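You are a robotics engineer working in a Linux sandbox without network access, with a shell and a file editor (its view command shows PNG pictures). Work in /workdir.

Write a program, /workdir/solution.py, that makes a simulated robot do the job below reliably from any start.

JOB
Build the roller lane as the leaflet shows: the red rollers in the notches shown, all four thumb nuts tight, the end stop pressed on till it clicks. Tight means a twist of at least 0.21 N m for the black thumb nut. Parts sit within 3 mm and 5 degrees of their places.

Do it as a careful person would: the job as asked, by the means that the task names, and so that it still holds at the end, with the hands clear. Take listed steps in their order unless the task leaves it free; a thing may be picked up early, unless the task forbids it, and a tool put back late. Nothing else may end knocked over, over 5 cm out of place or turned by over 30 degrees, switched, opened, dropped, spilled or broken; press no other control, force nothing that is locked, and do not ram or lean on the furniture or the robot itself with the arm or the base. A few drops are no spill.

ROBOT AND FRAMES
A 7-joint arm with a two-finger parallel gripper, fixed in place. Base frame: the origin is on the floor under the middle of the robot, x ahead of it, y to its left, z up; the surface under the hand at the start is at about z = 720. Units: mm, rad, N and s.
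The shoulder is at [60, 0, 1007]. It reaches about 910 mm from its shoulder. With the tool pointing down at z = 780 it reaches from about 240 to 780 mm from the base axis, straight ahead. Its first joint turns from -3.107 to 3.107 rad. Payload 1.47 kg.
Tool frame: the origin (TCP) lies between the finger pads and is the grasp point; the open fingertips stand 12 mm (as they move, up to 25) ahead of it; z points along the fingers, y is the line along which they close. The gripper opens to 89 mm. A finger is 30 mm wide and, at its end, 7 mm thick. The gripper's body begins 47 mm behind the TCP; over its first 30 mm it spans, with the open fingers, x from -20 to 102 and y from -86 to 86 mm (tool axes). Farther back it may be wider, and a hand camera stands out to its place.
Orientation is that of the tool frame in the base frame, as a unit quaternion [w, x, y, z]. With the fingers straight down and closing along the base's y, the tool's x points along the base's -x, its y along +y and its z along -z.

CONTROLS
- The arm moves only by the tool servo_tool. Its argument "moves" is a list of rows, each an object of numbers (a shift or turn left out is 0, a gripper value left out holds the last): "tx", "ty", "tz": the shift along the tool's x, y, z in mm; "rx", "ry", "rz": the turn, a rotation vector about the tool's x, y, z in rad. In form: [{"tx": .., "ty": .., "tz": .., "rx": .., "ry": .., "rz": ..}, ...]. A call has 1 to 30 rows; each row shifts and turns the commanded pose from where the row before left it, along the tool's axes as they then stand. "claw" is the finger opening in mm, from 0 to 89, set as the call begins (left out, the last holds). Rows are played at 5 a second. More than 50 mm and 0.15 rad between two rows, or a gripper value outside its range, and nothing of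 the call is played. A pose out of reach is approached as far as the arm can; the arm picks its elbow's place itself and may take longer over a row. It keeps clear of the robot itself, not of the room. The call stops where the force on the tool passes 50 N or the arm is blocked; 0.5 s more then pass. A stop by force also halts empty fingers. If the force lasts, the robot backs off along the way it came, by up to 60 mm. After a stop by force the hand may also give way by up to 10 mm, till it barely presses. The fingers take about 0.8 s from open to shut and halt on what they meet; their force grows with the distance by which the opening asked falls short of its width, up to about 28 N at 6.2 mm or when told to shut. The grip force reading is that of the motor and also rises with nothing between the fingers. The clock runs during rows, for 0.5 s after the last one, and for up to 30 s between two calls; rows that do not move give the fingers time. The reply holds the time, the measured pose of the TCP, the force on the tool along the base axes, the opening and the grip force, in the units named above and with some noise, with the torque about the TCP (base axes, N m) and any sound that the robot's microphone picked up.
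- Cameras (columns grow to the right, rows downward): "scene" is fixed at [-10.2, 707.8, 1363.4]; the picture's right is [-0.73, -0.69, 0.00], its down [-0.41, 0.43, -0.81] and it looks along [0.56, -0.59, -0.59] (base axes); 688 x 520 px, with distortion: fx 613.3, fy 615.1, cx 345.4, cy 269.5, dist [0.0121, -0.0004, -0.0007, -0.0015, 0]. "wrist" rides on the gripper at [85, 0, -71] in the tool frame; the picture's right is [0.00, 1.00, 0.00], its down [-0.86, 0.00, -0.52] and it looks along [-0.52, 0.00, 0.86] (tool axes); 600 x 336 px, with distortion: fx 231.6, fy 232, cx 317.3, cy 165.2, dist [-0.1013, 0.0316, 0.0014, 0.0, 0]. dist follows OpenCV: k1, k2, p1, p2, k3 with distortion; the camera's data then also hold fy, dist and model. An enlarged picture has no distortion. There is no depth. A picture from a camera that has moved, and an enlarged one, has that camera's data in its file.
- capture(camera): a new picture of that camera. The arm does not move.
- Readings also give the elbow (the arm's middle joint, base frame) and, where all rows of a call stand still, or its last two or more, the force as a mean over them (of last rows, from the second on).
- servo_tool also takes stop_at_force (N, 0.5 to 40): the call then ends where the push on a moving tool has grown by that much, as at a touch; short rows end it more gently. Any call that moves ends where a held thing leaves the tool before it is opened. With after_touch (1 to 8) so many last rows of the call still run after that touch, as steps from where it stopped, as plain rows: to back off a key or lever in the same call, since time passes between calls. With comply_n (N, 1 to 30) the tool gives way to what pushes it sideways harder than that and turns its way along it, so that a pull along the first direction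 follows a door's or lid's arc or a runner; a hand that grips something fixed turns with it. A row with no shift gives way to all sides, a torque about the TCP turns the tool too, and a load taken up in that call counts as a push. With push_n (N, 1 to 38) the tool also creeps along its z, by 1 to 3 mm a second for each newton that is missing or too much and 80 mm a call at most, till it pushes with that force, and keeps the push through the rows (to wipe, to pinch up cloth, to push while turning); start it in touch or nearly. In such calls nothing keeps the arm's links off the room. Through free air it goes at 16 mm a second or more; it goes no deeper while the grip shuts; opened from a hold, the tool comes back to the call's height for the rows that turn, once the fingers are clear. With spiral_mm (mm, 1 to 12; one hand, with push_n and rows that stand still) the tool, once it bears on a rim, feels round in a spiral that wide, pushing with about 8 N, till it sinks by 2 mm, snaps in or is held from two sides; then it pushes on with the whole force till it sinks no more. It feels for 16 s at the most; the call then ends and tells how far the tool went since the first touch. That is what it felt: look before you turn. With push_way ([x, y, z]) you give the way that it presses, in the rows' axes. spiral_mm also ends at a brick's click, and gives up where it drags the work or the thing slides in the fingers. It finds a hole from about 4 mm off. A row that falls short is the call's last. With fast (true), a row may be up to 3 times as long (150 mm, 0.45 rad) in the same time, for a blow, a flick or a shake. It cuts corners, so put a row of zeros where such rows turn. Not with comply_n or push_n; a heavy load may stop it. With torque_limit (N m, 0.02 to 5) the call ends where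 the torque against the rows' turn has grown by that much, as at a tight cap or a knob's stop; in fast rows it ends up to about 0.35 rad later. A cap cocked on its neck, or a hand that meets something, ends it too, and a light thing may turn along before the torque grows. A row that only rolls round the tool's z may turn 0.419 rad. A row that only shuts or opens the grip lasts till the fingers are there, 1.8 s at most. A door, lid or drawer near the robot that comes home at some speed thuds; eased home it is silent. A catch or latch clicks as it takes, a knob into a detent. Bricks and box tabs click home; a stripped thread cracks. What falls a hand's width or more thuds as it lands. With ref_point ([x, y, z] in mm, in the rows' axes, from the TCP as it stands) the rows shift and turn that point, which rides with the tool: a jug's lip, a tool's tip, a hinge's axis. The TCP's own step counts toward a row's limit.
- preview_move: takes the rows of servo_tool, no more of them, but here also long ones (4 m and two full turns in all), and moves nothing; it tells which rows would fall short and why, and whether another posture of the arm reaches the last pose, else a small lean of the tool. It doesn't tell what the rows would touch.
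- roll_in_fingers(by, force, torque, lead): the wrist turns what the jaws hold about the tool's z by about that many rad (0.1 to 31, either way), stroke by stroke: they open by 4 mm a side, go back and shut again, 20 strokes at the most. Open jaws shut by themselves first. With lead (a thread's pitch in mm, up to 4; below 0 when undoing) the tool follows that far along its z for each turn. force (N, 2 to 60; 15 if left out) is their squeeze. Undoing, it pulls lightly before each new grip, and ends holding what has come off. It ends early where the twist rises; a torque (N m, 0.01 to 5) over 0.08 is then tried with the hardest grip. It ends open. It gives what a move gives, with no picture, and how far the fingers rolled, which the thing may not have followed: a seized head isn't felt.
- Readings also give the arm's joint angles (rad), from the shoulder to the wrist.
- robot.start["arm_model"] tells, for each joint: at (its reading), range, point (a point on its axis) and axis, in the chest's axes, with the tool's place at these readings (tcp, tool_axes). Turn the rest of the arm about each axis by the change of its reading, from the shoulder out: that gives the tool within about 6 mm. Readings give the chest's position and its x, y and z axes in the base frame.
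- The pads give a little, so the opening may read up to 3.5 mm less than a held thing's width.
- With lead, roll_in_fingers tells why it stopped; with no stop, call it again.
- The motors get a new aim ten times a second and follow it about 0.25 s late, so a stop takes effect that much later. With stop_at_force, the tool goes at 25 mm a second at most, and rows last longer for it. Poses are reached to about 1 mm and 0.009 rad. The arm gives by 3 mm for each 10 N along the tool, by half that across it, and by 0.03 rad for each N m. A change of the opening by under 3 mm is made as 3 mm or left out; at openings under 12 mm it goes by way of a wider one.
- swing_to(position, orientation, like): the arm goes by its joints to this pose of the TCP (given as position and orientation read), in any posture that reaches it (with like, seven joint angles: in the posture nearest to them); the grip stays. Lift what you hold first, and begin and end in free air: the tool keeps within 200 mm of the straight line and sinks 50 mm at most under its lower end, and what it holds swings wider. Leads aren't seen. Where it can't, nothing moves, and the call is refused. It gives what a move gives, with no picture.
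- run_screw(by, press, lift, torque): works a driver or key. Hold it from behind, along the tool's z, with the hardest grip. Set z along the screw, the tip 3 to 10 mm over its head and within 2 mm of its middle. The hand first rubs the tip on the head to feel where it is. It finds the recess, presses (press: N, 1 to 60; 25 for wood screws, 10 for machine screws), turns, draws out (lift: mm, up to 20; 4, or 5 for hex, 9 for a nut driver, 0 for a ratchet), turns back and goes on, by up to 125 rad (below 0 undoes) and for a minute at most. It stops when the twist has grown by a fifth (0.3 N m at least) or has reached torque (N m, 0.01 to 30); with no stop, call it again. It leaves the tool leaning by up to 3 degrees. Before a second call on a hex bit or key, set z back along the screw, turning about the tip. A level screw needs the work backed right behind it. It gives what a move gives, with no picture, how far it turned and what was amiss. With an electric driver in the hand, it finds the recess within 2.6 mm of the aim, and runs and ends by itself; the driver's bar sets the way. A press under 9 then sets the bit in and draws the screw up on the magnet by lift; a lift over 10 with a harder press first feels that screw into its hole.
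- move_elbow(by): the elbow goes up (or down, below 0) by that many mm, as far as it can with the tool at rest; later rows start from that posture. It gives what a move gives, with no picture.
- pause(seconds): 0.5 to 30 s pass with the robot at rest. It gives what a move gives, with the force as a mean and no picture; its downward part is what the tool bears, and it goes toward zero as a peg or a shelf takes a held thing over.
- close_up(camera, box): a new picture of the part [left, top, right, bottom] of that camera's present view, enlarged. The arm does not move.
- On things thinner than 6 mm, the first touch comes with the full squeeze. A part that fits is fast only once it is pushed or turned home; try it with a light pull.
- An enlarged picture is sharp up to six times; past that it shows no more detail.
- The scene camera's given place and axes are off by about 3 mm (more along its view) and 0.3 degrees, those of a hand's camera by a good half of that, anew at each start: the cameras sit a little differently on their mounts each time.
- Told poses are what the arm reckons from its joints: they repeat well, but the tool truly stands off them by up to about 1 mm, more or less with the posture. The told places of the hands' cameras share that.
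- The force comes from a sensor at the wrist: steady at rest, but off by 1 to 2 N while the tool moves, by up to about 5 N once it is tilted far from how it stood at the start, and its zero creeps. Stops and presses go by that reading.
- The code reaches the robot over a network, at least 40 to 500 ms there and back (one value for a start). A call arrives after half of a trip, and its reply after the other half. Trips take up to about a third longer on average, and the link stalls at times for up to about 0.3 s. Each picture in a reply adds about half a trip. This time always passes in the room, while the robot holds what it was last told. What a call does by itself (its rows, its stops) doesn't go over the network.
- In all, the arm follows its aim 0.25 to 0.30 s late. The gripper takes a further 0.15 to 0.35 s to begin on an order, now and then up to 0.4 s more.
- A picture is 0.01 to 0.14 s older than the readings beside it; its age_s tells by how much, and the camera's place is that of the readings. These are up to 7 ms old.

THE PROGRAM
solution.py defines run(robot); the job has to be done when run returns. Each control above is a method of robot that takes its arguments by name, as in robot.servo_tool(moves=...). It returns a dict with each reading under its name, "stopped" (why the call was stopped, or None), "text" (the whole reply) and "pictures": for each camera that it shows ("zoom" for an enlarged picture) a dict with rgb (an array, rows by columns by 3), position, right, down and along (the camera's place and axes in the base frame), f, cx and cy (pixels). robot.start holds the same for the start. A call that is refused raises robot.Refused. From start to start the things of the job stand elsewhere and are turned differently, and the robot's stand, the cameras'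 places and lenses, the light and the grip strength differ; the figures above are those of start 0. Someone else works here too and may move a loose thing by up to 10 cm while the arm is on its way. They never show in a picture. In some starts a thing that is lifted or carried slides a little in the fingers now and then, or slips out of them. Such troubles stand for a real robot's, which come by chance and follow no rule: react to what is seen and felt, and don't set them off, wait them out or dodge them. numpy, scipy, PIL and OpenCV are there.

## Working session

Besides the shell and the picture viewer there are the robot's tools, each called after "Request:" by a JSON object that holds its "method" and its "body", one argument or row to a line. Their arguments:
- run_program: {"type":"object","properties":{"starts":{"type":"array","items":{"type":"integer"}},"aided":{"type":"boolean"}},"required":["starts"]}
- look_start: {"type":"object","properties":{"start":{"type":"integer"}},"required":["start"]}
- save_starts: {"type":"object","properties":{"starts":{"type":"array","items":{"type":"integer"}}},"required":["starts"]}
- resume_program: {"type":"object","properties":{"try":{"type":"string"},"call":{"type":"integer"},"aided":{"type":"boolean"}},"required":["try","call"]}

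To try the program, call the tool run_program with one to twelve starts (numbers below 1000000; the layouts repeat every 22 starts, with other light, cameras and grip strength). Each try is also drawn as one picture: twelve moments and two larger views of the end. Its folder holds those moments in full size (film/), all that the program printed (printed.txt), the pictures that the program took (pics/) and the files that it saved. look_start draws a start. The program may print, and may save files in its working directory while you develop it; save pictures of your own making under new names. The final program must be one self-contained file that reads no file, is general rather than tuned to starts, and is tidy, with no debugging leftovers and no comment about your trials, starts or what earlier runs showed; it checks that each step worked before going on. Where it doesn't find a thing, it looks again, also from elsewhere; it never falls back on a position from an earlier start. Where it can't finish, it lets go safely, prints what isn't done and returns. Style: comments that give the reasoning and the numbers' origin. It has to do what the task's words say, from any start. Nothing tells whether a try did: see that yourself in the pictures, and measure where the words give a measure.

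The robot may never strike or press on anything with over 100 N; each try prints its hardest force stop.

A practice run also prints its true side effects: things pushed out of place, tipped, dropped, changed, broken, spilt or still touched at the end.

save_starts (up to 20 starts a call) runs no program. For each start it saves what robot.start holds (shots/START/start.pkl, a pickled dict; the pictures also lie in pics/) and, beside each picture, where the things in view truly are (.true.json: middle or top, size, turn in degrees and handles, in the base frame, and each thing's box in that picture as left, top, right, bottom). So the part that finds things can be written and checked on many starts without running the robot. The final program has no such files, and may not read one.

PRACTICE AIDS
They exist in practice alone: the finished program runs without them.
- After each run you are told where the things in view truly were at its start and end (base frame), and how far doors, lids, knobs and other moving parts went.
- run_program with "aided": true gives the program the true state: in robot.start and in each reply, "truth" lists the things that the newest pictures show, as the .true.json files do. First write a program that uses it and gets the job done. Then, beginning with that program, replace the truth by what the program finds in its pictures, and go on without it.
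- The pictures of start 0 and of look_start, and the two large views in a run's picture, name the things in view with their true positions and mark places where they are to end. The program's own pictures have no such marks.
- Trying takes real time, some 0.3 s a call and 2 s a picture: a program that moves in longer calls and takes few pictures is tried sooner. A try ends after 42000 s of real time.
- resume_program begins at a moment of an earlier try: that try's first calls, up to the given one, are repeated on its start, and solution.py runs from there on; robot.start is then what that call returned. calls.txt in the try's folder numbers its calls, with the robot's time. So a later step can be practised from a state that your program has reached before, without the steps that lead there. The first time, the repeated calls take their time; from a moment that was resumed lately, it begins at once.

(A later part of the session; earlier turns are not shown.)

```bash
cd /workdir && cat src/30_find.py src/35_leaflet.py src/40_arm.py
```

```text
# ---------------------------------------------------------------------------------------------
# Finding things: colour on a level plan proposes places, and the outline's fit confirms them
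# ---------------------------------------------------------------------------------------------
def ramp(value, low, high):
    return np.clip((value - low) / (high - low), 0, 1)


def likeness(kind, colours):
    """How much colours look like a thing's, from 0 to 1, whatever the lighting.

    The bounds lie well outside the spread of the log ratios measured on each thing."""
    red, green, blue = np.moveaxis(np.log(np.maximum(colours, 0) + 8), -1, 0)
    reddish, yellowish = red - green, green - blue
    if kind == 'plate':
        return ramp(np.minimum(-reddish, yellowish), -0.01, 0.04) * ramp(yellowish, 0.5, 0.35)
    if kind == 'red':
        return ramp(reddish, 0.4, 0.7) * ramp(yellowish, 0.45, 0.25)
    if kind == 'stop':
        return ramp(reddish, 0.35, 0.55) * ramp(yellowish, 0.3, 0.5)
    if kind == 'guide':
        return ramp(yellowish, 0.35, 0.65) * ramp(reddish, 0.5, 0.35)
    grey = ramp(np.abs(reddish), 0.3, 0.15) * ramp(np.abs(yellowish), 0.3, 0.15)
    if kind == 'nut':
        return grey * ramp(green, np.log(170), np.log(30))
    bright = grey * ramp(green, np.log(40), np.log(280))
    if kind == 'white':     # a little warmer than the table, which is as bright
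        return bright * (0.8 + 0.2 * ramp(red - blue, -0.04, 0.04))
    return bright


def plan(views, area, height, cell):
    """The views laid out as one level plan: its points and colours, NaN where nothing shows.

    Each cell comes from the view that sees it most steeply. Past 55 degrees from straight
    down, upright things are stretched beyond recognition."""
    x, y = np.meshgrid(*(np.arange(low, high, cell) for low, high in area))
    points = np.dstack([x, y, np.full_like(x, height)])
    colours, steepest = np.full(points.shape, np.nan), np.full(x.shape, np.cos(np.radians(55)))
    for view in views:
        steep = unit(view.eye - points)[..., 2]
        take = view.shows(points) & (steep > steepest)
        blur = max(0.7, 0.3 * cell * view.focal[0] / (view.eye[2] - height))
        colours[take] = view.sample(view.project(points)[0], blur)[take]
        steepest[take] = steep[take]
    return points, colours


def across_rectangle(inner, outer, along, ends):
    """Pairs of points, one inside and one outside, across the sides and ends of a rectangle."""
    return ([((x, side * inner[1]), (x, side * outer[1])) for x in along for side in (1, -1)]
            + [((side * inner[0], y), (side * outer[0], y)) for y in ends for side in (1, -1)])


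def across_circle(x, inner, outer):
    return list(zip(ring(x, 0, 0, inner, 12)[:, :2], ring(x, 0, 0, outer, 12)[:, :2]))


ROLLER_PAIRS = across_rectangle((52, 2), (66, 14), np.linspace(-48, 48, 7), (-6, 0, 6))
BAR_PAIRS = across_rectangle((215, 2), (228, 14), NOTCHES[1:] + 19, (-3, 0, 3)) + [
    ((side * x, 0), (side * STUD_X, 0)) for side in (1, -1) for x in (190, 196, 214)]
# For each kind: the height of its widest part over the table, the plan's cell, the step between
# angles in degrees, the contrast that is half a vote, and the pairs of points.
STENCILS = {
    'plate': (12, 6.0, 4, 0.2, across_rectangle((208, 66), (240, 97), np.linspace(-180, 180, 9), (-50, -30, 30, 50))),
    'white': (17, 3.0, 6, 0.025, ROLLER_PAIRS),
    'red': (17, 3.0, 6, 0.2, ROLLER_PAIRS),
    'guide': (21, 3.0, 1.2, 0.2, BAR_PAIRS),
    'rail': (34, 3.0, 1.2, 0.04, BAR_PAIRS + [((x + side * 14, 0), (x, 0)) for x in NOTCHES for side in (1, -1)]),
    'nut': (16, 2.0, 180, 0.06, across_circle(0, 9, 22) + across_circle(0, 5, 26)),
    'stop': (30, 4.0, 180, 0.2, across_circle(0, 9, 60))}


def proposals(views, area, kind, least=0.45):
    """The poses at which most of a kind's pairs have its colour on the inside, best first."""
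    height, cell, step, half_vote, pairs = STENCILS[kind]
    points, colours = plan(views, area, TABLE + height, cell)
    border = int(np.abs(pairs).max() * 1.1 / cell) + 2
    cue = np.pad(likeness(kind, colours).astype(np.float32) / half_vote, border, constant_values=np.nan)
    rows, columns = points.shape[:2]
    angles, answers = np.radians(np.arange(0, 180, step)), []
    for angle in angles:
        answer = np.zeros((rows, columns), np.float32)
        for pair in np.rint(np.array(pairs) @ turn(0, 0, angle)[:2, :2].T / cell).astype(int) + border:
            inner, outer = (cue[v:v + rows, u:u + columns] for u, v in pair)
            contrast = np.fmax(inner - outer, 0)        # what does not show counts as 0
            answer += contrast / (contrast + 1)
        answers.append(answer / len(pairs))
    answer, angle = np.max(answers, axis=0), angles[np.argmax(answers, axis=0)]
    smooth = answer + ndimage.gaussian_filter(answer, 1.0)      # puts a plateau's peak in its middle
    peaks = (smooth == ndimage.maximum_filter(smooth, int(22 / cell) | 1)) & (answer > least)
    return [pose(points[peak], turn(0, 0, angle[peak]))
            for peak in sorted(zip(*np.nonzero(peaks)), key=lambda peak: -smooth[peak])]


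def find_plate(view):
    """The bare plate's arrow, in a green rectangle of the right size; None if there is none."""
    starts = [Part('arrow', place @ turned(0, 0, flip)) for flip in (0, np.pi)
              for place in proposals([view], ((150, 950), (-650, 650)), 'plate')[:3]]
    if starts:
        arrow = best_fit([view], starts, (20, 20, 2, 0.002, 0.002, 0.05), (8, 6, 4, 3, 2))
        return arrow if arrow.quality > 0.85 else None      # the wrong way round it gets 0.75
    return None


def has_colour(views, part):
    """Whether most of a part's body has its colour."""
    half = np.array(HALF[part.kind])
    extent = np.array({'nut': (6, 6, 0), 'stop': half / 2}.get(part.kind, (0.88 * half[0] if part.kind in BARS else 45, 0, 0)))
    top = UP * (half[2] if part.kind in BARS else 3 if part.kind == 'nut' else 0)
    points = carry(part.pose, box_points(-extent, extent, 12) + top)
    colours = np.vstack([view.colours(points) for view in views])
    least = {'nut': 0.2, 'rail': 0.25}.get(part.kind, 0.4)
    return len(colours) > 0 and np.mean(likeness(part.kind, colours) > least) > 0.6


def ways_to_lie(part):
    """Poses round a roughly known one from which to fit a part, so that one fit ends right."""
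    if part.kind == 'stop':         # on its foot, its broad face or its narrow side
        foot = part.middle * (1, 1, 0) + UP * part.corners()[:, 2].min()
        poses = [pose(foot + UP * HALF['stop'][up], turn(0, 0, yaw) @ turn_onto(np.eye(3)[up], UP))
                 for up in range(3) for yaw in np.radians(np.arange(0, 180, 30))]
    elif part.kind == 'nut':        # on its collar, tipped onto its rim, on its side or on its head
        tips = [(0, 0)] + [(0.7, way) for way in range(0, 360, 60)]
        tips += [(np.pi / 2, way) for way in range(0, 360, 45)] + [(np.pi, 0)]
        poses = [pose(part.middle, turn(0, 0, np.radians(way)) @ turn(tip, 0, 0)) for tip, way in tips]
    elif part.kind in ROLLERS:
        poses = [part.pose @ turned(0, 0, yaw) for yaw in (-0.07, 0.07)]
    else:                           # a rail looks much the same one notch farther along
        poses = [part.pose @ pose((along, 0, 0)) for along in (-76, -38, 38, 76) if part.kind == 'rail']
    return [part] + [part.at(where) for where in poses]


# How far a rough pose may be off: three shifts and three turns in the part's axes.
ROUGH = {'rail': (8, 5, 3, 0.02, 0.01, 0.03), 'guide': (8, 5, 3, 0.02, 0.01, 0.03),
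         'white': (8, 5, 4, 1e-4, 0.12, 0.1), 'red': (8, 5, 4, 1e-4, 0.12, 0.1),
         'nut': (5, 5, 5, 0.4, 0.4, 1e-4), 'stop': (20, 20, 20, 0.3, 0.3, 0.3)}

# The least quality of a part seen from afar. Flat faces show nearly all of their outline; the
# shaded flanks of round things fade into the mat or the table.
LIKELY = {'rail': 0.8, 'guide': 0.75, 'stop': 0.72, 'white': 0.42, 'red': 0.42, 'nut': 0.45}


def find_parts(views, area, kinds, lane):
    """The loose parts of these kinds that show in an area, the surest first."""
    found = []
    for kind in kinds:
        for place in proposals(views, area, kind)[:3 * KIT[kind] + 12]:
            spot = place[:3, 3]
            near = sorted((view for view in views if view.shows(spot[None], 8)[0]),
                          key=lambda view: -unit(view.eye - spot)[2])[:3]
            # A part that fell onto the lane lies higher, by up to the guides' tops.
            on_lane = (np.abs(carry(inverse(lane.pose), spot))[:2] < np.add(PLATE_HALF, 20)).all()
            feet = TABLE + MAT + np.array((6, 22, 38, 50) if on_lane else (-1,))
            starts = [Part(kind, pose(view.at_height(spot, foot + HALF[kind][2]), place[:3, :3]))
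                      for view in near[:1] for foot in feet]
            if not starts or not has_colour(near[:1], starts[0]) or is_known(starts, found + lane.parts()):
                continue
            if kind != 'nut':       # its tilt takes a closer look
                starts = [other for start in starts for other in ways_to_lie(start)]
            part = best_fit(near, starts, ROUGH[kind], (18, 13) * (kind == 'stop') + (9, 6, 4, 3, 2))
            if part.quality > LIKELY[kind] and has_colour(near, part) and not is_known([part], found + lane.parts()):
                found.append(part)
    return sorted(found, key=lambda part: -part.quality)


def is_known(guesses, parts):
    """Whether a guess lies within a known part, or is that part itself a little off."""
    return any(part.gap_to(guess.middle) < (3 if part.kind == guess.kind else 0)
               for part in parts for guess in guesses)


# ---------------------------------------------------------------------------------------------
# The leaflet
# ---------------------------------------------------------------------------------------------
def dark_quadrilaterals(view):
    """The poses that the leaflet's drawing "from above" would have at each dark four-sided patch."""
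    shade = cv2.GaussianBlur(view.image.min(axis=2), (0, 0), 0.7)
    paper = ndimage.grey_closing(shade, size=int(view.focal[0] / 8))
    patches = cv2.findContours((shade < 0.62 * paper).astype(np.uint8), cv2.RETR_EXTERNAL,
                               cv2.CHAIN_APPROX_NONE)[0]
    drawn = np.c_[rectangle(0, 0, *PANEL_HALF), np.zeros(4)]
    for patch in sorted(patches, key=cv2.contourArea, reverse=True)[:12]:
        rays = view.rays(patch[:, 0]) @ view.pose[:3, :3]
        hull = cv2.convexHull((rays[:, :2] / rays[:, 2:] * 1000).astype(np.float32))
        corners = cv2.approxPolyDP(hull, 0.03 * cv2.arcLength(hull, True), True)[::-1, 0]
        for first in range(4) if len(corners) == 4 and cv2.contourArea(patch) > 1000 else ():
            _, tilt, shift = cv2.solvePnP(drawn, np.roll(corners, first, axis=0) / np.float64(1000),
                                            np.eye(3), None, flags=cv2.SOLVEPNP_SQPNP)
            yield view.pose @ pose(shift[:, 0], turn(tilt))


def read_panel(view):
    """The red rollers' notches and the drawing's pose, or None if the view does not show them.

    The drawing has the lane's own proportions, so the colours are read at the lane's places."""
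    for start in dark_quadrilaterals(view):
        panel = fit([view], Part('panel', start), (5, 5, 20, 0.2, 0.1, 0.05), (3, 2, 1, 1))

        def colours(xs, ys):
            spots = np.array([[(x, y, 0) for y in ys] for x in xs]) * PANEL_HALF[0] / PLATE_HALF[0]
            return view.sample(view.project(carry(panel.pose, spots))[0]).mean(axis=1)

        rollers, gaps = colours(NOTCHES, (-40, 40)), colours(NOTCHES[1:] + 19, (-40, 40))
        red = likeness('red', rollers) > 0.3
        white = rollers[:, 1] > 1.25 * np.median(gaps[:, 1])
        stop, no_stop = likeness('stop', colours((TAB_X, -TAB_X), (-10, 10)))
        if panel.quality > 0.6 and red.sum() == KIT['red'] and (red != white).all() and stop > no_stop + 0.3:
            upright = panel.pose @ turned(0, 0, np.pi * (panel.pose[2, 1] < 0))
            return np.nonzero(red)[0].tolist(), upright
    return None


# ---------------------------------------------------------------------------------------------
# The arm
# ---------------------------------------------------------------------------------------------
DOWN = np.diag([-1.0, 1.0, -1.0])       # fingers down, the camera on the robot's side
OPEN, SHUT = 89.0, 0.1
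Posture = collections.namedtuple('Posture', 'stretch twist bend roll')


def tool_axes(yaw, lean=(0, 0, 0)):
    """The tool pointing down, turned about the vertical and then leant by a rotation vector."""
    return turn(lean) @ turn(0, 0, yaw) @ DOWN


def yaw_and_lean(where):
    lean = turn_onto(-UP, where[:3, 2])
    return heading((lean.T @ where[:3, :3] @ DOWN)[:, 0]), turn_vector(lean)


class Arm:
    """Moves the tool to poses in the base frame, and takes the wrist camera's pictures."""

    def __init__(self, robot):
        self.robot = robot
        start, model = robot.start, robot.start['arm_model']
        self.snapped = False            # whether something has been heard to click home
        self.note(start)
        chest, points = np.array(start['chest position']), np.array(model['point'])
        tool = pose(chest + model['tcp'],
                    Rotation.from_matrix(np.array(model['tool_axes']).T).as_matrix())
        self.aim = tool                 # the commanded pose, from which rows count
        self.camera = Camera(start['pictures']['wrist'])
        self.mount = inverse(tool) @ told_pose(start['pictures']['wrist'])
        self.shoulder = chest + points[1]
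        # The wrist's centre lies behind the TCP and off the tool's axis.
        wrist = carry(inverse(tool), chest + points[5])
        self.wrist_back, self.wrist_aside = -wrist[2], np.hypot(*wrist[:2])
        self.upper, self.fore = (np.linalg.norm(points[i + 2] - points[i]) for i in (1, 3))
        # The elbow is cranked: the forearm's own axis points lower than the line to the wrist.
        self.crank = np.arccos(abs(unit(points[5] - points[3]) @ model['axis'][4]))
        self.holding = False

    def note(self, reply):
        w, x, y, z = reply['orientation']
        self.reply = reply
        self.tool = pose(reply['position'], Rotation.from_quat([x, y, z, w]).as_matrix())
        self.opening = reply['opening']
        self.snapped |= bool(re.search('snap|click', str(reply.get('heard'))))
        return reply

    def posture(self, where):
        """With the elbow up: the stretch left in mm, and the wrist's three joint angles."""
        fingers = where[:3, 2]
        forearm = on_axis = where[:3, 3] - self.wrist_back * fingers - self.shoulder
        for _ in range(3):
            outward = unit(forearm - (forearm @ fingers) * fingers)
            wrist = on_axis - self.wrist_aside * outward
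            span = np.linalg.norm(wrist)
            along = (span ** 2 + self.upper ** 2 - self.fore ** 2) / (2 * span)
            rise = np.sqrt(max(0.0, self.upper ** 2 - along ** 2))
            elbow_axis = unit(np.cross(UP, wrist))
            upper_arm = (along * wrist + rise * np.cross(wrist, elbow_axis)) / span
            forearm = unit(turn(self.crank * elbow_axis) @ (wrist - upper_arm))
        twist = angle_between(unit(np.cross(forearm, fingers)), elbow_axis)
        return Posture(self.upper + self.fore - span, twist, angle_between(forearm, fingers),
                       -heading(outward @ where[:3, :3]))

    def reaches(self, where, spare=1.0, roll=True):
        """Whether a pose is within the arm's stretch, and clear of the wrist's limits.

        A wrist that passes through straight, or twists far, comes out in another posture."""
        posture = self.posture(where)
        # The task's inner limit, 240 mm from the base axis, is 180 mm from the shoulder.
        near = np.hypot(*(backed(where, self.wrist_back)[:2, 3] - self.shoulder[:2]))
        return (posture.stretch > 12 * spare and near > 160 + 20 * spare
                and posture.twist < 2.0 - 0.2 * spare and posture.bend > 0.12 + 0.08 * spare
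                and (abs(posture.roll) < 3.0 - 0.3 * spare or not roll))

    def is_contorted(self):
        """Whether the joints have drifted out of the elbow-up posture that `posture` assumes."""
        joints = self.reply['joint angles']
        return abs(joints[2]) > 1.9 or abs(joints[4]) > 2.4 or joints[5] < 0

    def path(self, start, goal, step=45.0):
        """Poses on the straight way, turning the way round that keeps the last joint in range."""
        (yaw, lean), (goal_yaw, goal_lean) = yaw_and_lean(start), yaw_and_lean(goal)
        shift, spin = goal[:3, 3] - start[:3, 3], wrap(goal_yaw - yaw)
        roll = self.reply['joint angles'][6] if start is self.aim else self.posture(start).roll
        ways = []
        for spin in (spin, spin - np.copysign(2 * np.pi, spin)):
            turning = abs(spin) + np.linalg.norm(goal_lean - lean)
            count = int(np.ceil(max(1, np.linalg.norm(shift) / step, turning / 0.13)))
            ways.append([pose(start[:3, 3] + shift * t, tool_axes(yaw + spin * t, lean + (goal_lean - lean) * t))
                         for t in np.arange(1, count + 1) / count])
            if abs(np.unwrap([roll] + [self.posture(where).roll for where in ways[-1]])[-1]) < np.pi or turning < 0.1:
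                return ways[-1]
        return ways[0]

    def route(self, goals, step):
        poses = [self.aim]
        for goal in goals:
            if goal is goals[-1] or not np.allclose(goal, poses[-1], atol=1e-4):
                poses += self.path(poses[-1], goal, step)
        return poses[1:]

    def follow(self, poses, rest=2, **options):
        """Plays poses as rows, then `rest` still ones. False if the call was stopped."""
        poses = list(poses) + [poses[-1]] * rest
        while poses:
            batch, poses = [self.aim] + poses[:30], poses[30:]
            steps = [inverse(a) @ b for a, b in zip(batch, batch[1:])]
            rows = [dict(zip(('tx', 'ty', 'tz', 'rx', 'ry', 'rz'),
                             map(float, np.r_[s[:3, 3], turn_vector(s[:3, :3])]))) for s in steps]
            stopped = self.note(self.robot.servo_tool(moves=rows, **options))['stopped']
            self.aim = batch[-1]
            if stopped:
                # The commanded pose stays on the way, as far along as the tool got.
                gaps = [inverse(p) @ self.tool for p in batch]
                nearest = np.argmin([np.linalg.norm(np.r_[g[:3, 3], 200 * turn_vector(g[:3, :3])])
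                                     for g in gaps])
                close = np.linalg.norm(turn_vector(gaps[nearest][:3, :3])) < 0.015
                self.aim = pose(self.tool[:3, 3], (batch[nearest] if close else self.tool)[:3, :3])
            if self.holding and self.opening < 8:       # every part is 16 mm thick or more
                self.holding = False
                raise Setback('it slipped out of the fingers')
            if stopped:
                return False
        return True

    def move(self, *goals, step=45.0, **options):
        """Goes through free air by straight lines."""
        arrived = self.follow(self.route(goals, step), **options)
        miss = inverse(self.aim) @ self.tool
        if not arrived or np.linalg.norm(miss[:3, 3]) > 6:
            self.aim = self.tool
            if arrived:
                raise OutOfReach('the arm fell short')
            raise Setback('the arm was stopped (%s)' % self.reply['stopped'])
        # Rows count from a commanded pose that is never told, so its estimate drifts. Pull it
        # toward the readings, but gently: they scatter by 0.5 mm and 0.005 rad about it.
        self.aim = self.aim @ pose(0.5 * miss[:3, 3], turn(0.15 * turn_vector(miss[:3, :3])))

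    def feel(self, goal, force, step=2.0, **options):
        """Goes slowly until a touch. Gives the distance that was left."""
        self.follow(self.path(self.aim, goal, step), rest=0, stop_at_force=force, **options)
        return float(np.linalg.norm(goal[:3, 3] - self.tool[:3, 3]))

    def find_hole(self, force):
        """Feels round in a small spiral, pushing straight down, until the held part sinks."""
        self.follow([self.aim], push_n=force, spiral_mm=2.0, push_way=(-self.aim[2, :3]).tolist())
        self.aim = pose(self.tool[:3, 3], self.aim[:3, :3])

    def bear_down(self, zero, most):
        """From a touch, presses straight down until a click or a force; then eases off.

        Under load the arm gives outward by 0.4 mm for each mm that it gives upward, which would
        jam a push fit. So each step leads inward, and yields to what side force is left."""
        inward = unit((self.shoulder - self.aim[:3, 3]) * (1, 1, 0))
        way, force = [self.aim], np.zeros(3)
        while not self.snapped and force[2] < most and len(way) < 35:       # about 2 N a step
            way.append(shifted(self.aim, 0.15 * force * (1, 1, 0) + 1.5 * (0.4 * inward - UP)))
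            if not self.follow(way[-1:], rest=3):
                break
            force = self.reply['mean force'] - zero
        self.follow(way[::-2] + way[:1], rest=0)

    def settle(self, goal, within=0.35, yaw_within=0.02):
        """Reaches a pose more closely than one move does.

        The controller ignores errors under about 0.7 mm and 0.005 rad, and what is left stays
        during straight moves. So step off and come back until the rest is small."""
        self.move(goal)
        for attempt in range(14):
            tool = self.view().tool if yaw_within < 0.005 else self.tool
            shift = tool[:2, 3] - goal[:2, 3]
            yaw = turn_vector(tool[:3, :3] @ goal[:3, :3].T)[2]
            lenient = 1 + attempt / 10
            if abs(yaw) > yaw_within * lenient:
                twist = np.sign(yaw) * (0.012 + 0.004 * (attempt % 4))
                self.aim = pose(self.aim[:3, 3], turn(0, 0, 0.25 * yaw) @ self.aim[:3, :3])
                self.move(pose(goal[:3, 3], turn(0, 0, twist) @ goal[:3, :3]), goal)
            elif np.linalg.norm(shift) > within * lenient:
                self.move(raised(goal, 2.5), goal)
            else:
                return

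    def grip(self, opening):
        self.holding = False
        self.follow([self.aim], rest=0, claw=float(opening))
        self.follow([self.aim], rest=0)

    def roll(self, by, torque):
        """Screws a nut on. The thread's pitch is 1 mm."""
        reply = self.note(self.robot.roll_in_fingers(by=by, lead=1.0, torque=torque))
        self.aim = self.tool
        return reply

    def load(self):
        """The force and the torque on the tool, at rest."""
        reply = self.note(self.robot.pause(seconds=0.5))
        return np.array(reply.get('mean force', reply['ft_force'])), np.array(reply['moment'])

    def swing(self, goal):
        """Goes by the joints into the plain elbow-up posture."""
        x, y, z, w = map(float, Rotation.from_matrix(goal[:3, :3]).as_quat())
        like = [float(heading(goal[:3, 3] - self.shoulder)), 0.0, 0.0, 1.9, 0.0, 1.2, float(self.posture(goal).roll)]
        self.note(self.robot.swing_to(position=goal[:3, 3].tolist(), orientation=[w, x, y, z], like=like))
        self.aim = self.tool

    def view(self, points=None):
        """A wrist picture, enlarged so that it just holds the points if any are given."""
        if points is None:
            picture = self.robot.capture(camera='wrist')['pictures']['wrist']
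        else:
            whole = View(self.camera.lens, self.camera)
            whole.told = self.tool @ self.mount
            pixels = np.clip(whole.project(points)[0], 0, whole.size)
            low, high = pixels.min(axis=0), pixels.max(axis=0)
            # The enlargement is sharp up to six times; past 1.3 it gains nothing on the whole.
            size = max(1 / 6, *((high - low) / whole.size)) * whole.size
            if size[0] > whole.size[0] / 1.3:
                return self.view()
            low = np.clip((low + high - size) / 2, 0, whole.size - size)
            box = [float(v) for v in (*low, *(low + size))]
            picture = self.robot.close_up(camera='wrist', box=box)['pictures']['zoom']
        # The camera's axes are told more finely than the tool's quaternion.
        return View(picture, self.camera, told_pose(picture) @ inverse(self.mount), self.opening)
```

```bash
cd /workdir && cat src/50_plan.py src/60_job.py
```

```text
# ---------------------------------------------------------------------------------------------
# Planning: where the hand fits
# ---------------------------------------------------------------------------------------------
FAR = 15.0          # clearances are not told apart beyond this
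APPROACH = 60.0     # the straight way in to a part along the fingers, and out again
BEYOND = (180, 105)     # parts are looked for, and the hand goes, so far beside and behind the mat


class Room:
    """The known things on the table, as points that the hand keeps clear of."""

    def __init__(self, lane, mat, leaflet, loose):
        self.lane, self.mat = lane, mat
        points = [lane.surface()] + [part.surface() for part in loose]
        if leaflet is not None:     # 6 mm in front of the sheet, for the error of its pose
            points.append(carry(leaflet, box_points(*np.array(LEAFLET), 10.0) + 6 * UP))
        self.points = np.vstack(points)

    def without(self, part):
        rest = copy.copy(self)
        rest.points = self.points[part.gap_to(self.points) > 0.01]
        return rest

    def floor(self, points):
        """The height of the plate, mat or table under points."""
        on_plate, on_mat = ((np.abs(carry(inverse(thing.pose), points)[..., :2]) < np.add(half, 1.5)).all(axis=-1)
                            for thing, half in ((self.lane, PLATE_HALF), (self.mat, MAT_HALF)))
        return self.lane.middle[2] - PLATE * ~on_plate - MAT * ~(on_plate | on_mat)

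    def clearance(self, tool, opening, held=None):
        """The hand's least distance from things, and that of a part it holds."""
        boxes, corners = hand_boxes(round(opening))
        corners = carry(tool, corners.reshape(-1, 3))
        if held:
            held = held.at(tool @ held.pose)
            corners = np.vstack([corners, held.corners()])
        low, high = corners.min(axis=0) - FAR, corners.max(axis=0) + FAR
        near = self.points[self.points[:, 2] > low[2]]
        near = near[((near > low) & (near < high)).all(axis=1)]
        local = carry(inverse(tool), near)
        local[:, 1] = np.abs(local[:, 1])
        gaps = np.maximum(boxes[:, None, 0] - local, local - boxes[:, None, 1]).max(axis=2)
        return min(gaps.min(initial=FAR), held.gap_to(near).min(initial=FAR) if held else FAR,
                   self.fence(corners))

    def fence(self, points):
        """How far points keep from the back of the table, where tall things stand unmeasured."""
        x, y, _ = carry(inverse(self.mat.pose), points).T
        beside, behind = np.add(MAT_HALF, BEYOND)
        return np.minimum(y + behind, np.maximum(beside - np.abs(x), y + MAT_Y)).min()

    def headroom(self, tool, opening):
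        """The height of the hand's lowest corner over what lies under it."""
        corners = carry(tool, hand_boxes(round(opening))[1].reshape(-1, 3))
        return (corners[:, 2] - self.floor(corners)).min()

    def way_in(self, tool, opening, least):
        """The least clearance on the way in to a pose; it stops looking once under `least`."""
        gap = FAR
        for distance in np.linspace(0, APPROACH, 6):
            gap = min(gap, self.clearance(backed(tool, distance), opening))
            if gap < least:
                break
        return gap


def grips(part):
    """Ways to grip a part, as (cost, the tool's pose in the part's frame, the width gripped).

    The fingers close along an axis of the part and may lean about that axis. Their tips go a
    depth past a point of the part, which may lie aside from the pads' middle."""
    kind, half, ways = part.kind, HALF[part.kind], []
    if kind in BARS:        # at the middle, which on a rail lies between two notches
        ways = [(0.02 * (20 - depth), turn(0, 0, flip), 0, (0, 0, half[2]), 0, depth, 16)
                for flip in (0, np.pi) for depth in (18, 13, 10, 8, 6.5)]
    elif kind in ROLLERS:   # the tips just past the axis, since the lane has no room for more
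        level = turn(np.arctan2(-part.pose[2, 1], part.pose[2, 2]), 0, 0)
        ways = [(abs(along) / 100 + abs(roll), level @ turn(roll, 0, 0) @ turn(0, 0, flip), lean,
                 (along, 0, 0), 0, 4.5, 24)
                for flip in (0, np.pi) for roll in (0, -0.15, 0.15, -0.3, 0.3)
                for lean in np.arange(-0.45, 0.5, 0.075) for along in (0, -15, 15, -30, 30)]
    elif kind == 'nut':     # counted from the way round in which the fingers close level
        level = np.arctan2(-part.pose[2, 1], -part.pose[2, 0]) + np.pi
        ways = [(0.06 * (7.5 - depth) + abs(aside) / 40, turn(0, 0, level + spin), lean,
                 (0, 0, np.mean(NUT_HEAD)), aside, depth, 28)
                for spin in np.radians(np.arange(0, 360, 15)) for lean in np.radians(np.arange(-70, 71, 7))
                for aside in (0, -7, 7) for depth in (7.5, 5, 3)]
    elif kind == 'stop':    # across its width or its thickness, near its top
        ways = [(0.03 * (10 - depth) + (20 - height) / 50, turn(0, 0, quarter * np.pi / 2), lean,
                 (0, 0, height), 0, depth, 2 * half[1 - quarter % 2])
                for quarter in range(4) for lean in np.radians(np.arange(-180, 180, 7.5))
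                for height in (20, 10, 0) for depth in (10, 5, 0)]
    for cost, facing, lean, point, aside, depth, width in ways:
        axes = facing @ turn(0, lean, 0) @ DOWN
        yield cost, pose(point + axes @ (aside, 0, depth - tip_reach(width)), axes), width


def alike(goal, held):
    """The poses in which a held part sits as it does at `goal`, by its symmetry."""
    if held.kind == 'nut':
        return [goal @ turned(0, 0, spin) for spin in np.radians(np.arange(0, 360, 15))]
    roll = 0.0
    if held.kind in ROLLERS:        # rolled so that the fingers close level and point down
        roll = np.arctan2(held.pose[2, 1], held.pose[2, 2]) + np.pi
    return [goal @ turned(0, 0, flip) @ turned(roll, 0, 0) for flip in (0, np.pi)]


def plan_release(arm, room, held, width, goals, start):
    """The best (cost, tool pose, opening) to let go of a held part at one of the goals, or None."""
    tools = [where @ inverse(held.pose) for goal in goals for where in alike(goal, held)]
    tools = [tool for tool in tools if tool[2, 2] < -0.42]      # leaning by up to 65 degrees
    best = None
    costs = [angle_between(tool[:3, 2], -UP) + 0.04 * abs(arm.posture(tool).roll)
             + 0.04 * angle_between(tool[:3, 0], start[:3, 0]) for tool in tools]
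    for cost, tool in sorted(zip(costs, tools), key=lambda way: way[0]):
        if best and cost > best[0]:
            break
        if not (arm.reaches(tool) and arm.reaches(raised(tool, 70)) and room.headroom(tool, width) > 1):
            continue
        # A hand that has set its part into the lane is placed to half a millimetre.
        lowering = min(room.clearance(raised(tool, height), width) for height in (0, 10, 25, 45))
        for opening in (width + 10, width + 4) if lowering > 0.3 else ():
            gap = min(lowering, room.way_in(tool, opening, -0.5))
            total = cost + 0.1 * max(0, 3 - gap) + 0.05 * (opening < width + 10)
            if gap > -0.5 and (not best or total < best[0]):
                best = (total, tool, opening)
    return best


def plan_grip(arm, room, part, goals, failed=()):
    """The best (cost, tool pose, opening, width) to pick a part for one of the goals, or None.

    Grips like the tool poses that have `failed` before are shunned."""
    def shunned(tool):
        return sum(np.linalg.norm(tool[:3, 3] - other[:3, 3]) < 12 and tool[:3, 0] @ other[:3, 0] > 0.9
                   for other in failed)

    ways = [(cost + angle_between(part.pose[:3, :3] @ grip[:3, 2], -UP) + 0.4 * shunned(part.pose @ grip), grip, width)
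            for cost, grip, width in grips(part) if part.pose[2, :3] @ grip[:3, 2] < -0.55]
    best, emptied = None, room.without(part)
    for cost, grip, width in sorted(ways, key=lambda way: way[0]):
        if best and cost > best[0]:
            break
        tool = part.pose @ grip
        # The part's own axis has to point up at the goal, whichever way round it goes in.
        release_lean = 0 if part.kind in ROLLERS else min(angle_between(goal[2, :3], -grip[:3, 2]) for goal in goals)
        cost += 0.04 * abs(arm.posture(tool).roll)
        if release_lean > 1.14 or best and cost + release_lean > best[0]:
            continue
        if not (arm.reaches(tool) and arm.reaches(raised(tool, 80), 0.5) and room.headroom(tool, width) > 1.2):
            continue
        # Open wide where there is room: that forgives an error in the part's pose.
        gap, opening = max((room.way_in(tool, width + extra, 0.8) - 0.01 * extra, width + extra)
                           for extra in (16, 10, 6))
        cost += 0.15 * max(0, 4.9 - gap)
        if gap < 0.8 or best and cost + release_lean > best[0]:
            continue
        release = plan_release(arm, emptied, part.at(inverse(grip)), width, goals, tool)
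        if release and (not best or cost + release[0] < best[0]):
            best = (cost + release[0], tool, opening, width)
    return best


# ---------------------------------------------------------------------------------------------
# Getting about, and knowing where things are
# ---------------------------------------------------------------------------------------------
SAFE = TABLE + MAT + PLATE + 76     # the hand travels above this: 10 mm over the tallest part
HOME = pose((480, 0, 1050), tool_axes(np.pi, (0, -0.35, 0)))    # sees the whole table ahead


class Workplace:
    """Knows where the lane and the loose parts are, and moves the hand among them."""

    def __init__(self, robot):
        self.arm = Arm(robot)
        self.lane = self.mat = self.leaflet = None
        self.loose, self.refuted = [], []
        self.held = None            # the part in the fingers, with its pose in the tool's frame

    def room(self):
        return Room(self.lane, self.mat, self.leaflet, self.loose)

    def lowest(self, tool):
        corners = hand_boxes(round(self.arm.opening))[1].reshape(-1, 3)
        if self.held:
            corners = np.vstack([corners, self.held.corners()])
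        return carry(tool, corners)[:, 2].min()

    def travel(self, goal, opening=None):
        """Takes the lowest route over the parts that is within reach and clear of everything."""
        arm = self.arm
        if arm.is_contorted():
            self.straighten()
        options = {'claw': float(opening)} if opening else {}
        try:
            arm.move(*self.route_to(goal, opening), step=30.0 if self.held else 45.0, **options)
        except OutOfReach:
            self.straighten()
            arm.move(*self.route_to(goal, opening), step=30.0 if self.held else 45.0, **options)

    def route_to(self, goal, opening):
        arm, room, start = self.arm, self.room(), self.arm.aim

        def gap(tool):
            return min(room.clearance(tool, claw, self.held) for claw in {arm.opening, opening or arm.opening})

        def over(tool, rise):
            return raised(tool, max(0.0, SAFE + rise - self.lowest(tool)))

        near = np.linalg.norm(goal[:2, 3] - start[:2, 3]) < 25 and angle_between(goal[:3, 0], start[:3, 0]) < 0.3
        routes = [[goal]] * int(near) + [[over(start, rise), over(goal, rise), goal] for rise in (0, 25, 70)]
        # Else by way of the open space over the mat, where the hand can turn freely.
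        middle = np.r_[np.clip(self.mat.middle[0], 420, 520), (start[1, 3] + goal[1, 3]) / 2, SAFE + 110]
        routes.append([over(start, 0), pose(middle, start[:3, :3]), pose(middle, goal[:3, :3]), over(goal, 0), goal])
        least = min(8.0, gap(start), gap(goal)) - 0.5
        for route in routes:
            if all(arm.reaches(tool, 0.0, roll=False) and gap(tool) > least for tool in arm.route(route, 20.0)):
                return route
        raise OutOfReach('there is no clear way for the hand')

    def straighten(self):
        """Draws the hand up and in as it is turned, then swings the arm into its plain posture."""
        arm = self.arm
        arm.follow(arm.path(arm.aim, raised(arm.aim, max(0.0, SAFE + 20 - self.lowest(arm.aim))), 20.0))
        arm.follow(arm.path(arm.aim, pose(HOME[:3, 3], arm.aim[:3, :3])))
        arm.swing(HOME)

    def look(self, target, distance, yaw, off=0.15, lean=0.0, slant=(0, 0, 0), points=None):
        """Takes a picture of a target that appears `off` behind the fingers' direction.

        `lean` tips the hand away from the robot and `slant` moves the camera against that
        direction. Where that pose is not to be had, the nearest one that is will do."""
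        arm, room = self.arm, self.room()
        outward = unit(np.cross(target - arm.shoulder, UP))
        for farther, more, flip in itertools.product((1, 1.3, 1.6), (0, 0.15, -0.15, 0.3, -0.3, 0.45), (0, np.pi)):
            axes = tool_axes(yaw + flip, outward * (lean + more))
            sight = unit(axes @ (-np.sin(off), 0, np.cos(off)) + slant)
            tool = pose(target - farther * distance * sight - axes @ arm.mount[:3, 3], axes)
            if arm.reaches(tool) and self.lowest(tool) > SAFE and room.clearance(tool, arm.opening, self.held) > 12:
                self.travel(tool)
                view = arm.view(points)
                if self.held:
                    view.hide(carry(view.tool, self.held.corners(1.0)))
                return view
        raise Setback('no place from which to look')

    def yaw_along(self, direction):
        """Of the two yaws that lay the tool's x along a direction, the one nearer its present."""
        yaw = yaw_and_lean(self.arm.aim)[0]
        return yaw + wrap(2 * (heading(direction) - yaw)) / 2

    def find_lane(self):
        """Finds the bare plate from high up, looking to the sides too if need be."""
        for side in (0, 250, -250):
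            self.arm.swing(shifted(HOME, (0, side, 0)))
            view = self.arm.view()
            arrow = find_plate(view)
            if arrow:
                self.lane = Lane(arrow.pose)
                self.mat = Part('mat', arrow.pose @ pose((0, MAT_Y, -PLATE)))
                return
        raise Setback('the base plate is not to be seen')

    def overlook(self):
        """Pictures from straight above of the mat and its surroundings, 340 mm up."""
        self.arm.grip(OPEN)
        spots = [(-330, -130), (0, -130), (330, -130), (330, 90), (0, 90), (-330, 90)]
        spots = carry(self.mat.pose, np.c_[spots, np.zeros(6)])
        if abs(spots[0, 1] - self.arm.aim[1, 3]) > abs(spots[2, 1] - self.arm.aim[1, 3]):
            spots = spots[[2, 1, 0, 5, 4, 3]]
        return [self.look(spot, 340, np.pi, off=0.35, lean=0.35) for spot in spots]

    def survey(self, views=None):
        """Finds the parts that are still loose: on the mat, or somewhat beyond it."""
        views = views or self.overlook()
        corners = carry(self.mat.pose, np.c_[rectangle(0, 0, *np.add(MAT_HALF, BEYOND)), np.zeros(4)])
        left = {kind: count - sum(part.kind == kind for part in self.lane.built) for kind, count in KIT.items()}
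        found = find_parts(views, np.c_[corners.min(axis=0), corners.max(axis=0)][:2],
                           [kind for kind in left if left[kind] > 0], self.lane)
        # What a close look has refuted before comes last, unless it is much clearer now.
        found.sort(key=lambda part: 0.25 * is_known([part], self.refuted) - part.quality)
        self.loose = [part for kind in left for part in [p for p in found if p.kind == kind][:left[kind]]]

    def read_leaflet(self, views):
        """The red rollers' notches. The leaflet is looked for in the views, then all round."""
        # The hand is turned sideways, so that the picture's long side reaches out to the leaflet.
        further = (self.look(carry(self.mat.pose, (x, y, 60)), 380, np.pi / 2, off=0.35, slant=(0.5, 0, 0))
                   for y in (-230, 0) for x in (200, -200, 500, -500))
        for view in itertools.chain(views, further):
            reading = read_panel(view)
            if reading:
                self.leaflet = reading[1]
                frame = carry(self.leaflet, np.c_[rectangle(0, 0, *np.add(PANEL_HALF, 25)), np.zeros(4)])
                close = read_panel(self.look(self.leaflet[:3, 3], 280, self.yaw_along(self.leaflet[:3, 0]), off=0.3,
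                                             slant=-0.7 * self.leaflet[:3, 2] * (1, 1, 0), points=frame))
                if close and close[0] == reading[0]:
                    self.leaflet = close[1]
                    return close[0]
        raise Setback('the leaflet could not be read')

    def stud_views(self):
        """Close-ups from above of the four corners. A held bar would hide what is right below."""
        yaw = self.yaw_along(self.lane.pose[:3, 0])
        spots = carry(self.lane.pose, np.c_[STUDS, np.full(4, 30)])
        first = np.argmin(np.linalg.norm(spots - self.arm.aim[:3, 3], axis=1))
        slant = 0.3 * self.lane.pose[:3, 1] * bool(self.held and self.held.kind != 'nut')
        return [self.look(spot, 160, yaw, off=0.12, slant=slant * np.sign(slant @ (spot - self.lane.middle)),
                          points=spot + box_points((-32, -32, -30), (32, 32, 30)))
                for spot in np.roll(spots, -first, axis=0)]

    def calibrate(self):
        """Measures the plate, and with it how the camera sits on the hand: both follow from
        seeing the same arrow and studs with the hand turned and leant in several ways."""
        arm, middle = self.arm, self.lane.middle
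        frame = carry(self.lane.pose, box_points((-110, -50, 0), (110, 50, 0)))
        views = [self.look(middle, 230, yaw * np.pi, off=0.2, lean=lean, points=frame)
                 for yaw, lean in ((1.5, 0), (1, 0.4), (1, 0), (1, -0.3), (0.5, 0))]
        level = (5, 5, 3, 0.001, 0.001, 0.02)
        arrow = fit(views, Part('arrow', self.lane.pose), level, (6, 4, 3, 2, 1, 1), arm.camera)
        self.lane = Lane(arrow.pose)
        self.lane = fit(views + self.stud_views(), self.lane, level, (2, 1.5, 1, 1), arm.camera)
        if self.lane.quality < 0.6:
            raise Setback('the base plate could not be measured')

    def refind_lane(self):
        """Looks for the lane from high up, in case someone has moved it by up to 10 cm."""
        view = self.look(self.lane.middle, 340, np.pi, off=0.35, lean=0.35)
        starts = [self.lane.at(self.lane.pose @ pose((x, y, 0), turn(0, 0, yaw)))
                  for x, y in itertools.product(range(-100, 101, 25), repeat=2) for yaw in (-0.15, 0, 0.15)]
        rough = sorted((fit([view], start, slides(20, 0.15), (20, 14, 9, 5)) for start in starts),
                       key=lambda lane: -lane.quality)
        self.lane = best_fit([view], rough[:10], slides(10, 0.05), (6, 4, 3, 2))

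    def measure_lane(self):
        """Measures where the plate has slid to. Gives the close-ups that were taken."""
        for attempt in range(3):
            if attempt == 2:
                self.refind_lane()
            views = self.stud_views()
            starts = [self.lane.at(self.lane.pose), fit(views, self.lane, slides(15, 0.06), (16, 11, 7, 4))]
            for start in starts:        # the parts have play; only the plate itself is exact
                start.bare = True
            self.lane = best_fit(views, starts, slides(2, 0.01), (3, 2, 1, 1))
            self.lane.bare = False
            if self.lane.quality > 0.6:
                return views
        raise Setback('the lane is not where it was')

    def close_views(self, part):
        """Two close-ups of a part from either side; of a bar, one at each end."""
        lengthwise = part.kind in BARS + ROLLERS
        yaw = self.yaw_along(part.pose[:3, 0]) if lengthwise else np.pi + heading(part.middle)
        across, views = tool_axes(yaw)[:, 1], []
        for side in (1, -1):
            if part.kind in BARS:
                end = part.pose @ pose((side * (STUD_X - 25), 0, 0))
                frame = carry(end, box_points((-50, -25, -14), (50, 25, 14)))
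                views.append(self.look(end[:3, 3], 190, yaw, slant=0.3 * side * across, points=frame))
            else:
                views.append(self.look(part.middle, 210, yaw, off=0.35 if lengthwise else 0.2,
                                       slant=0.45 * side * across, points=part.corners(16)))
        return views
```

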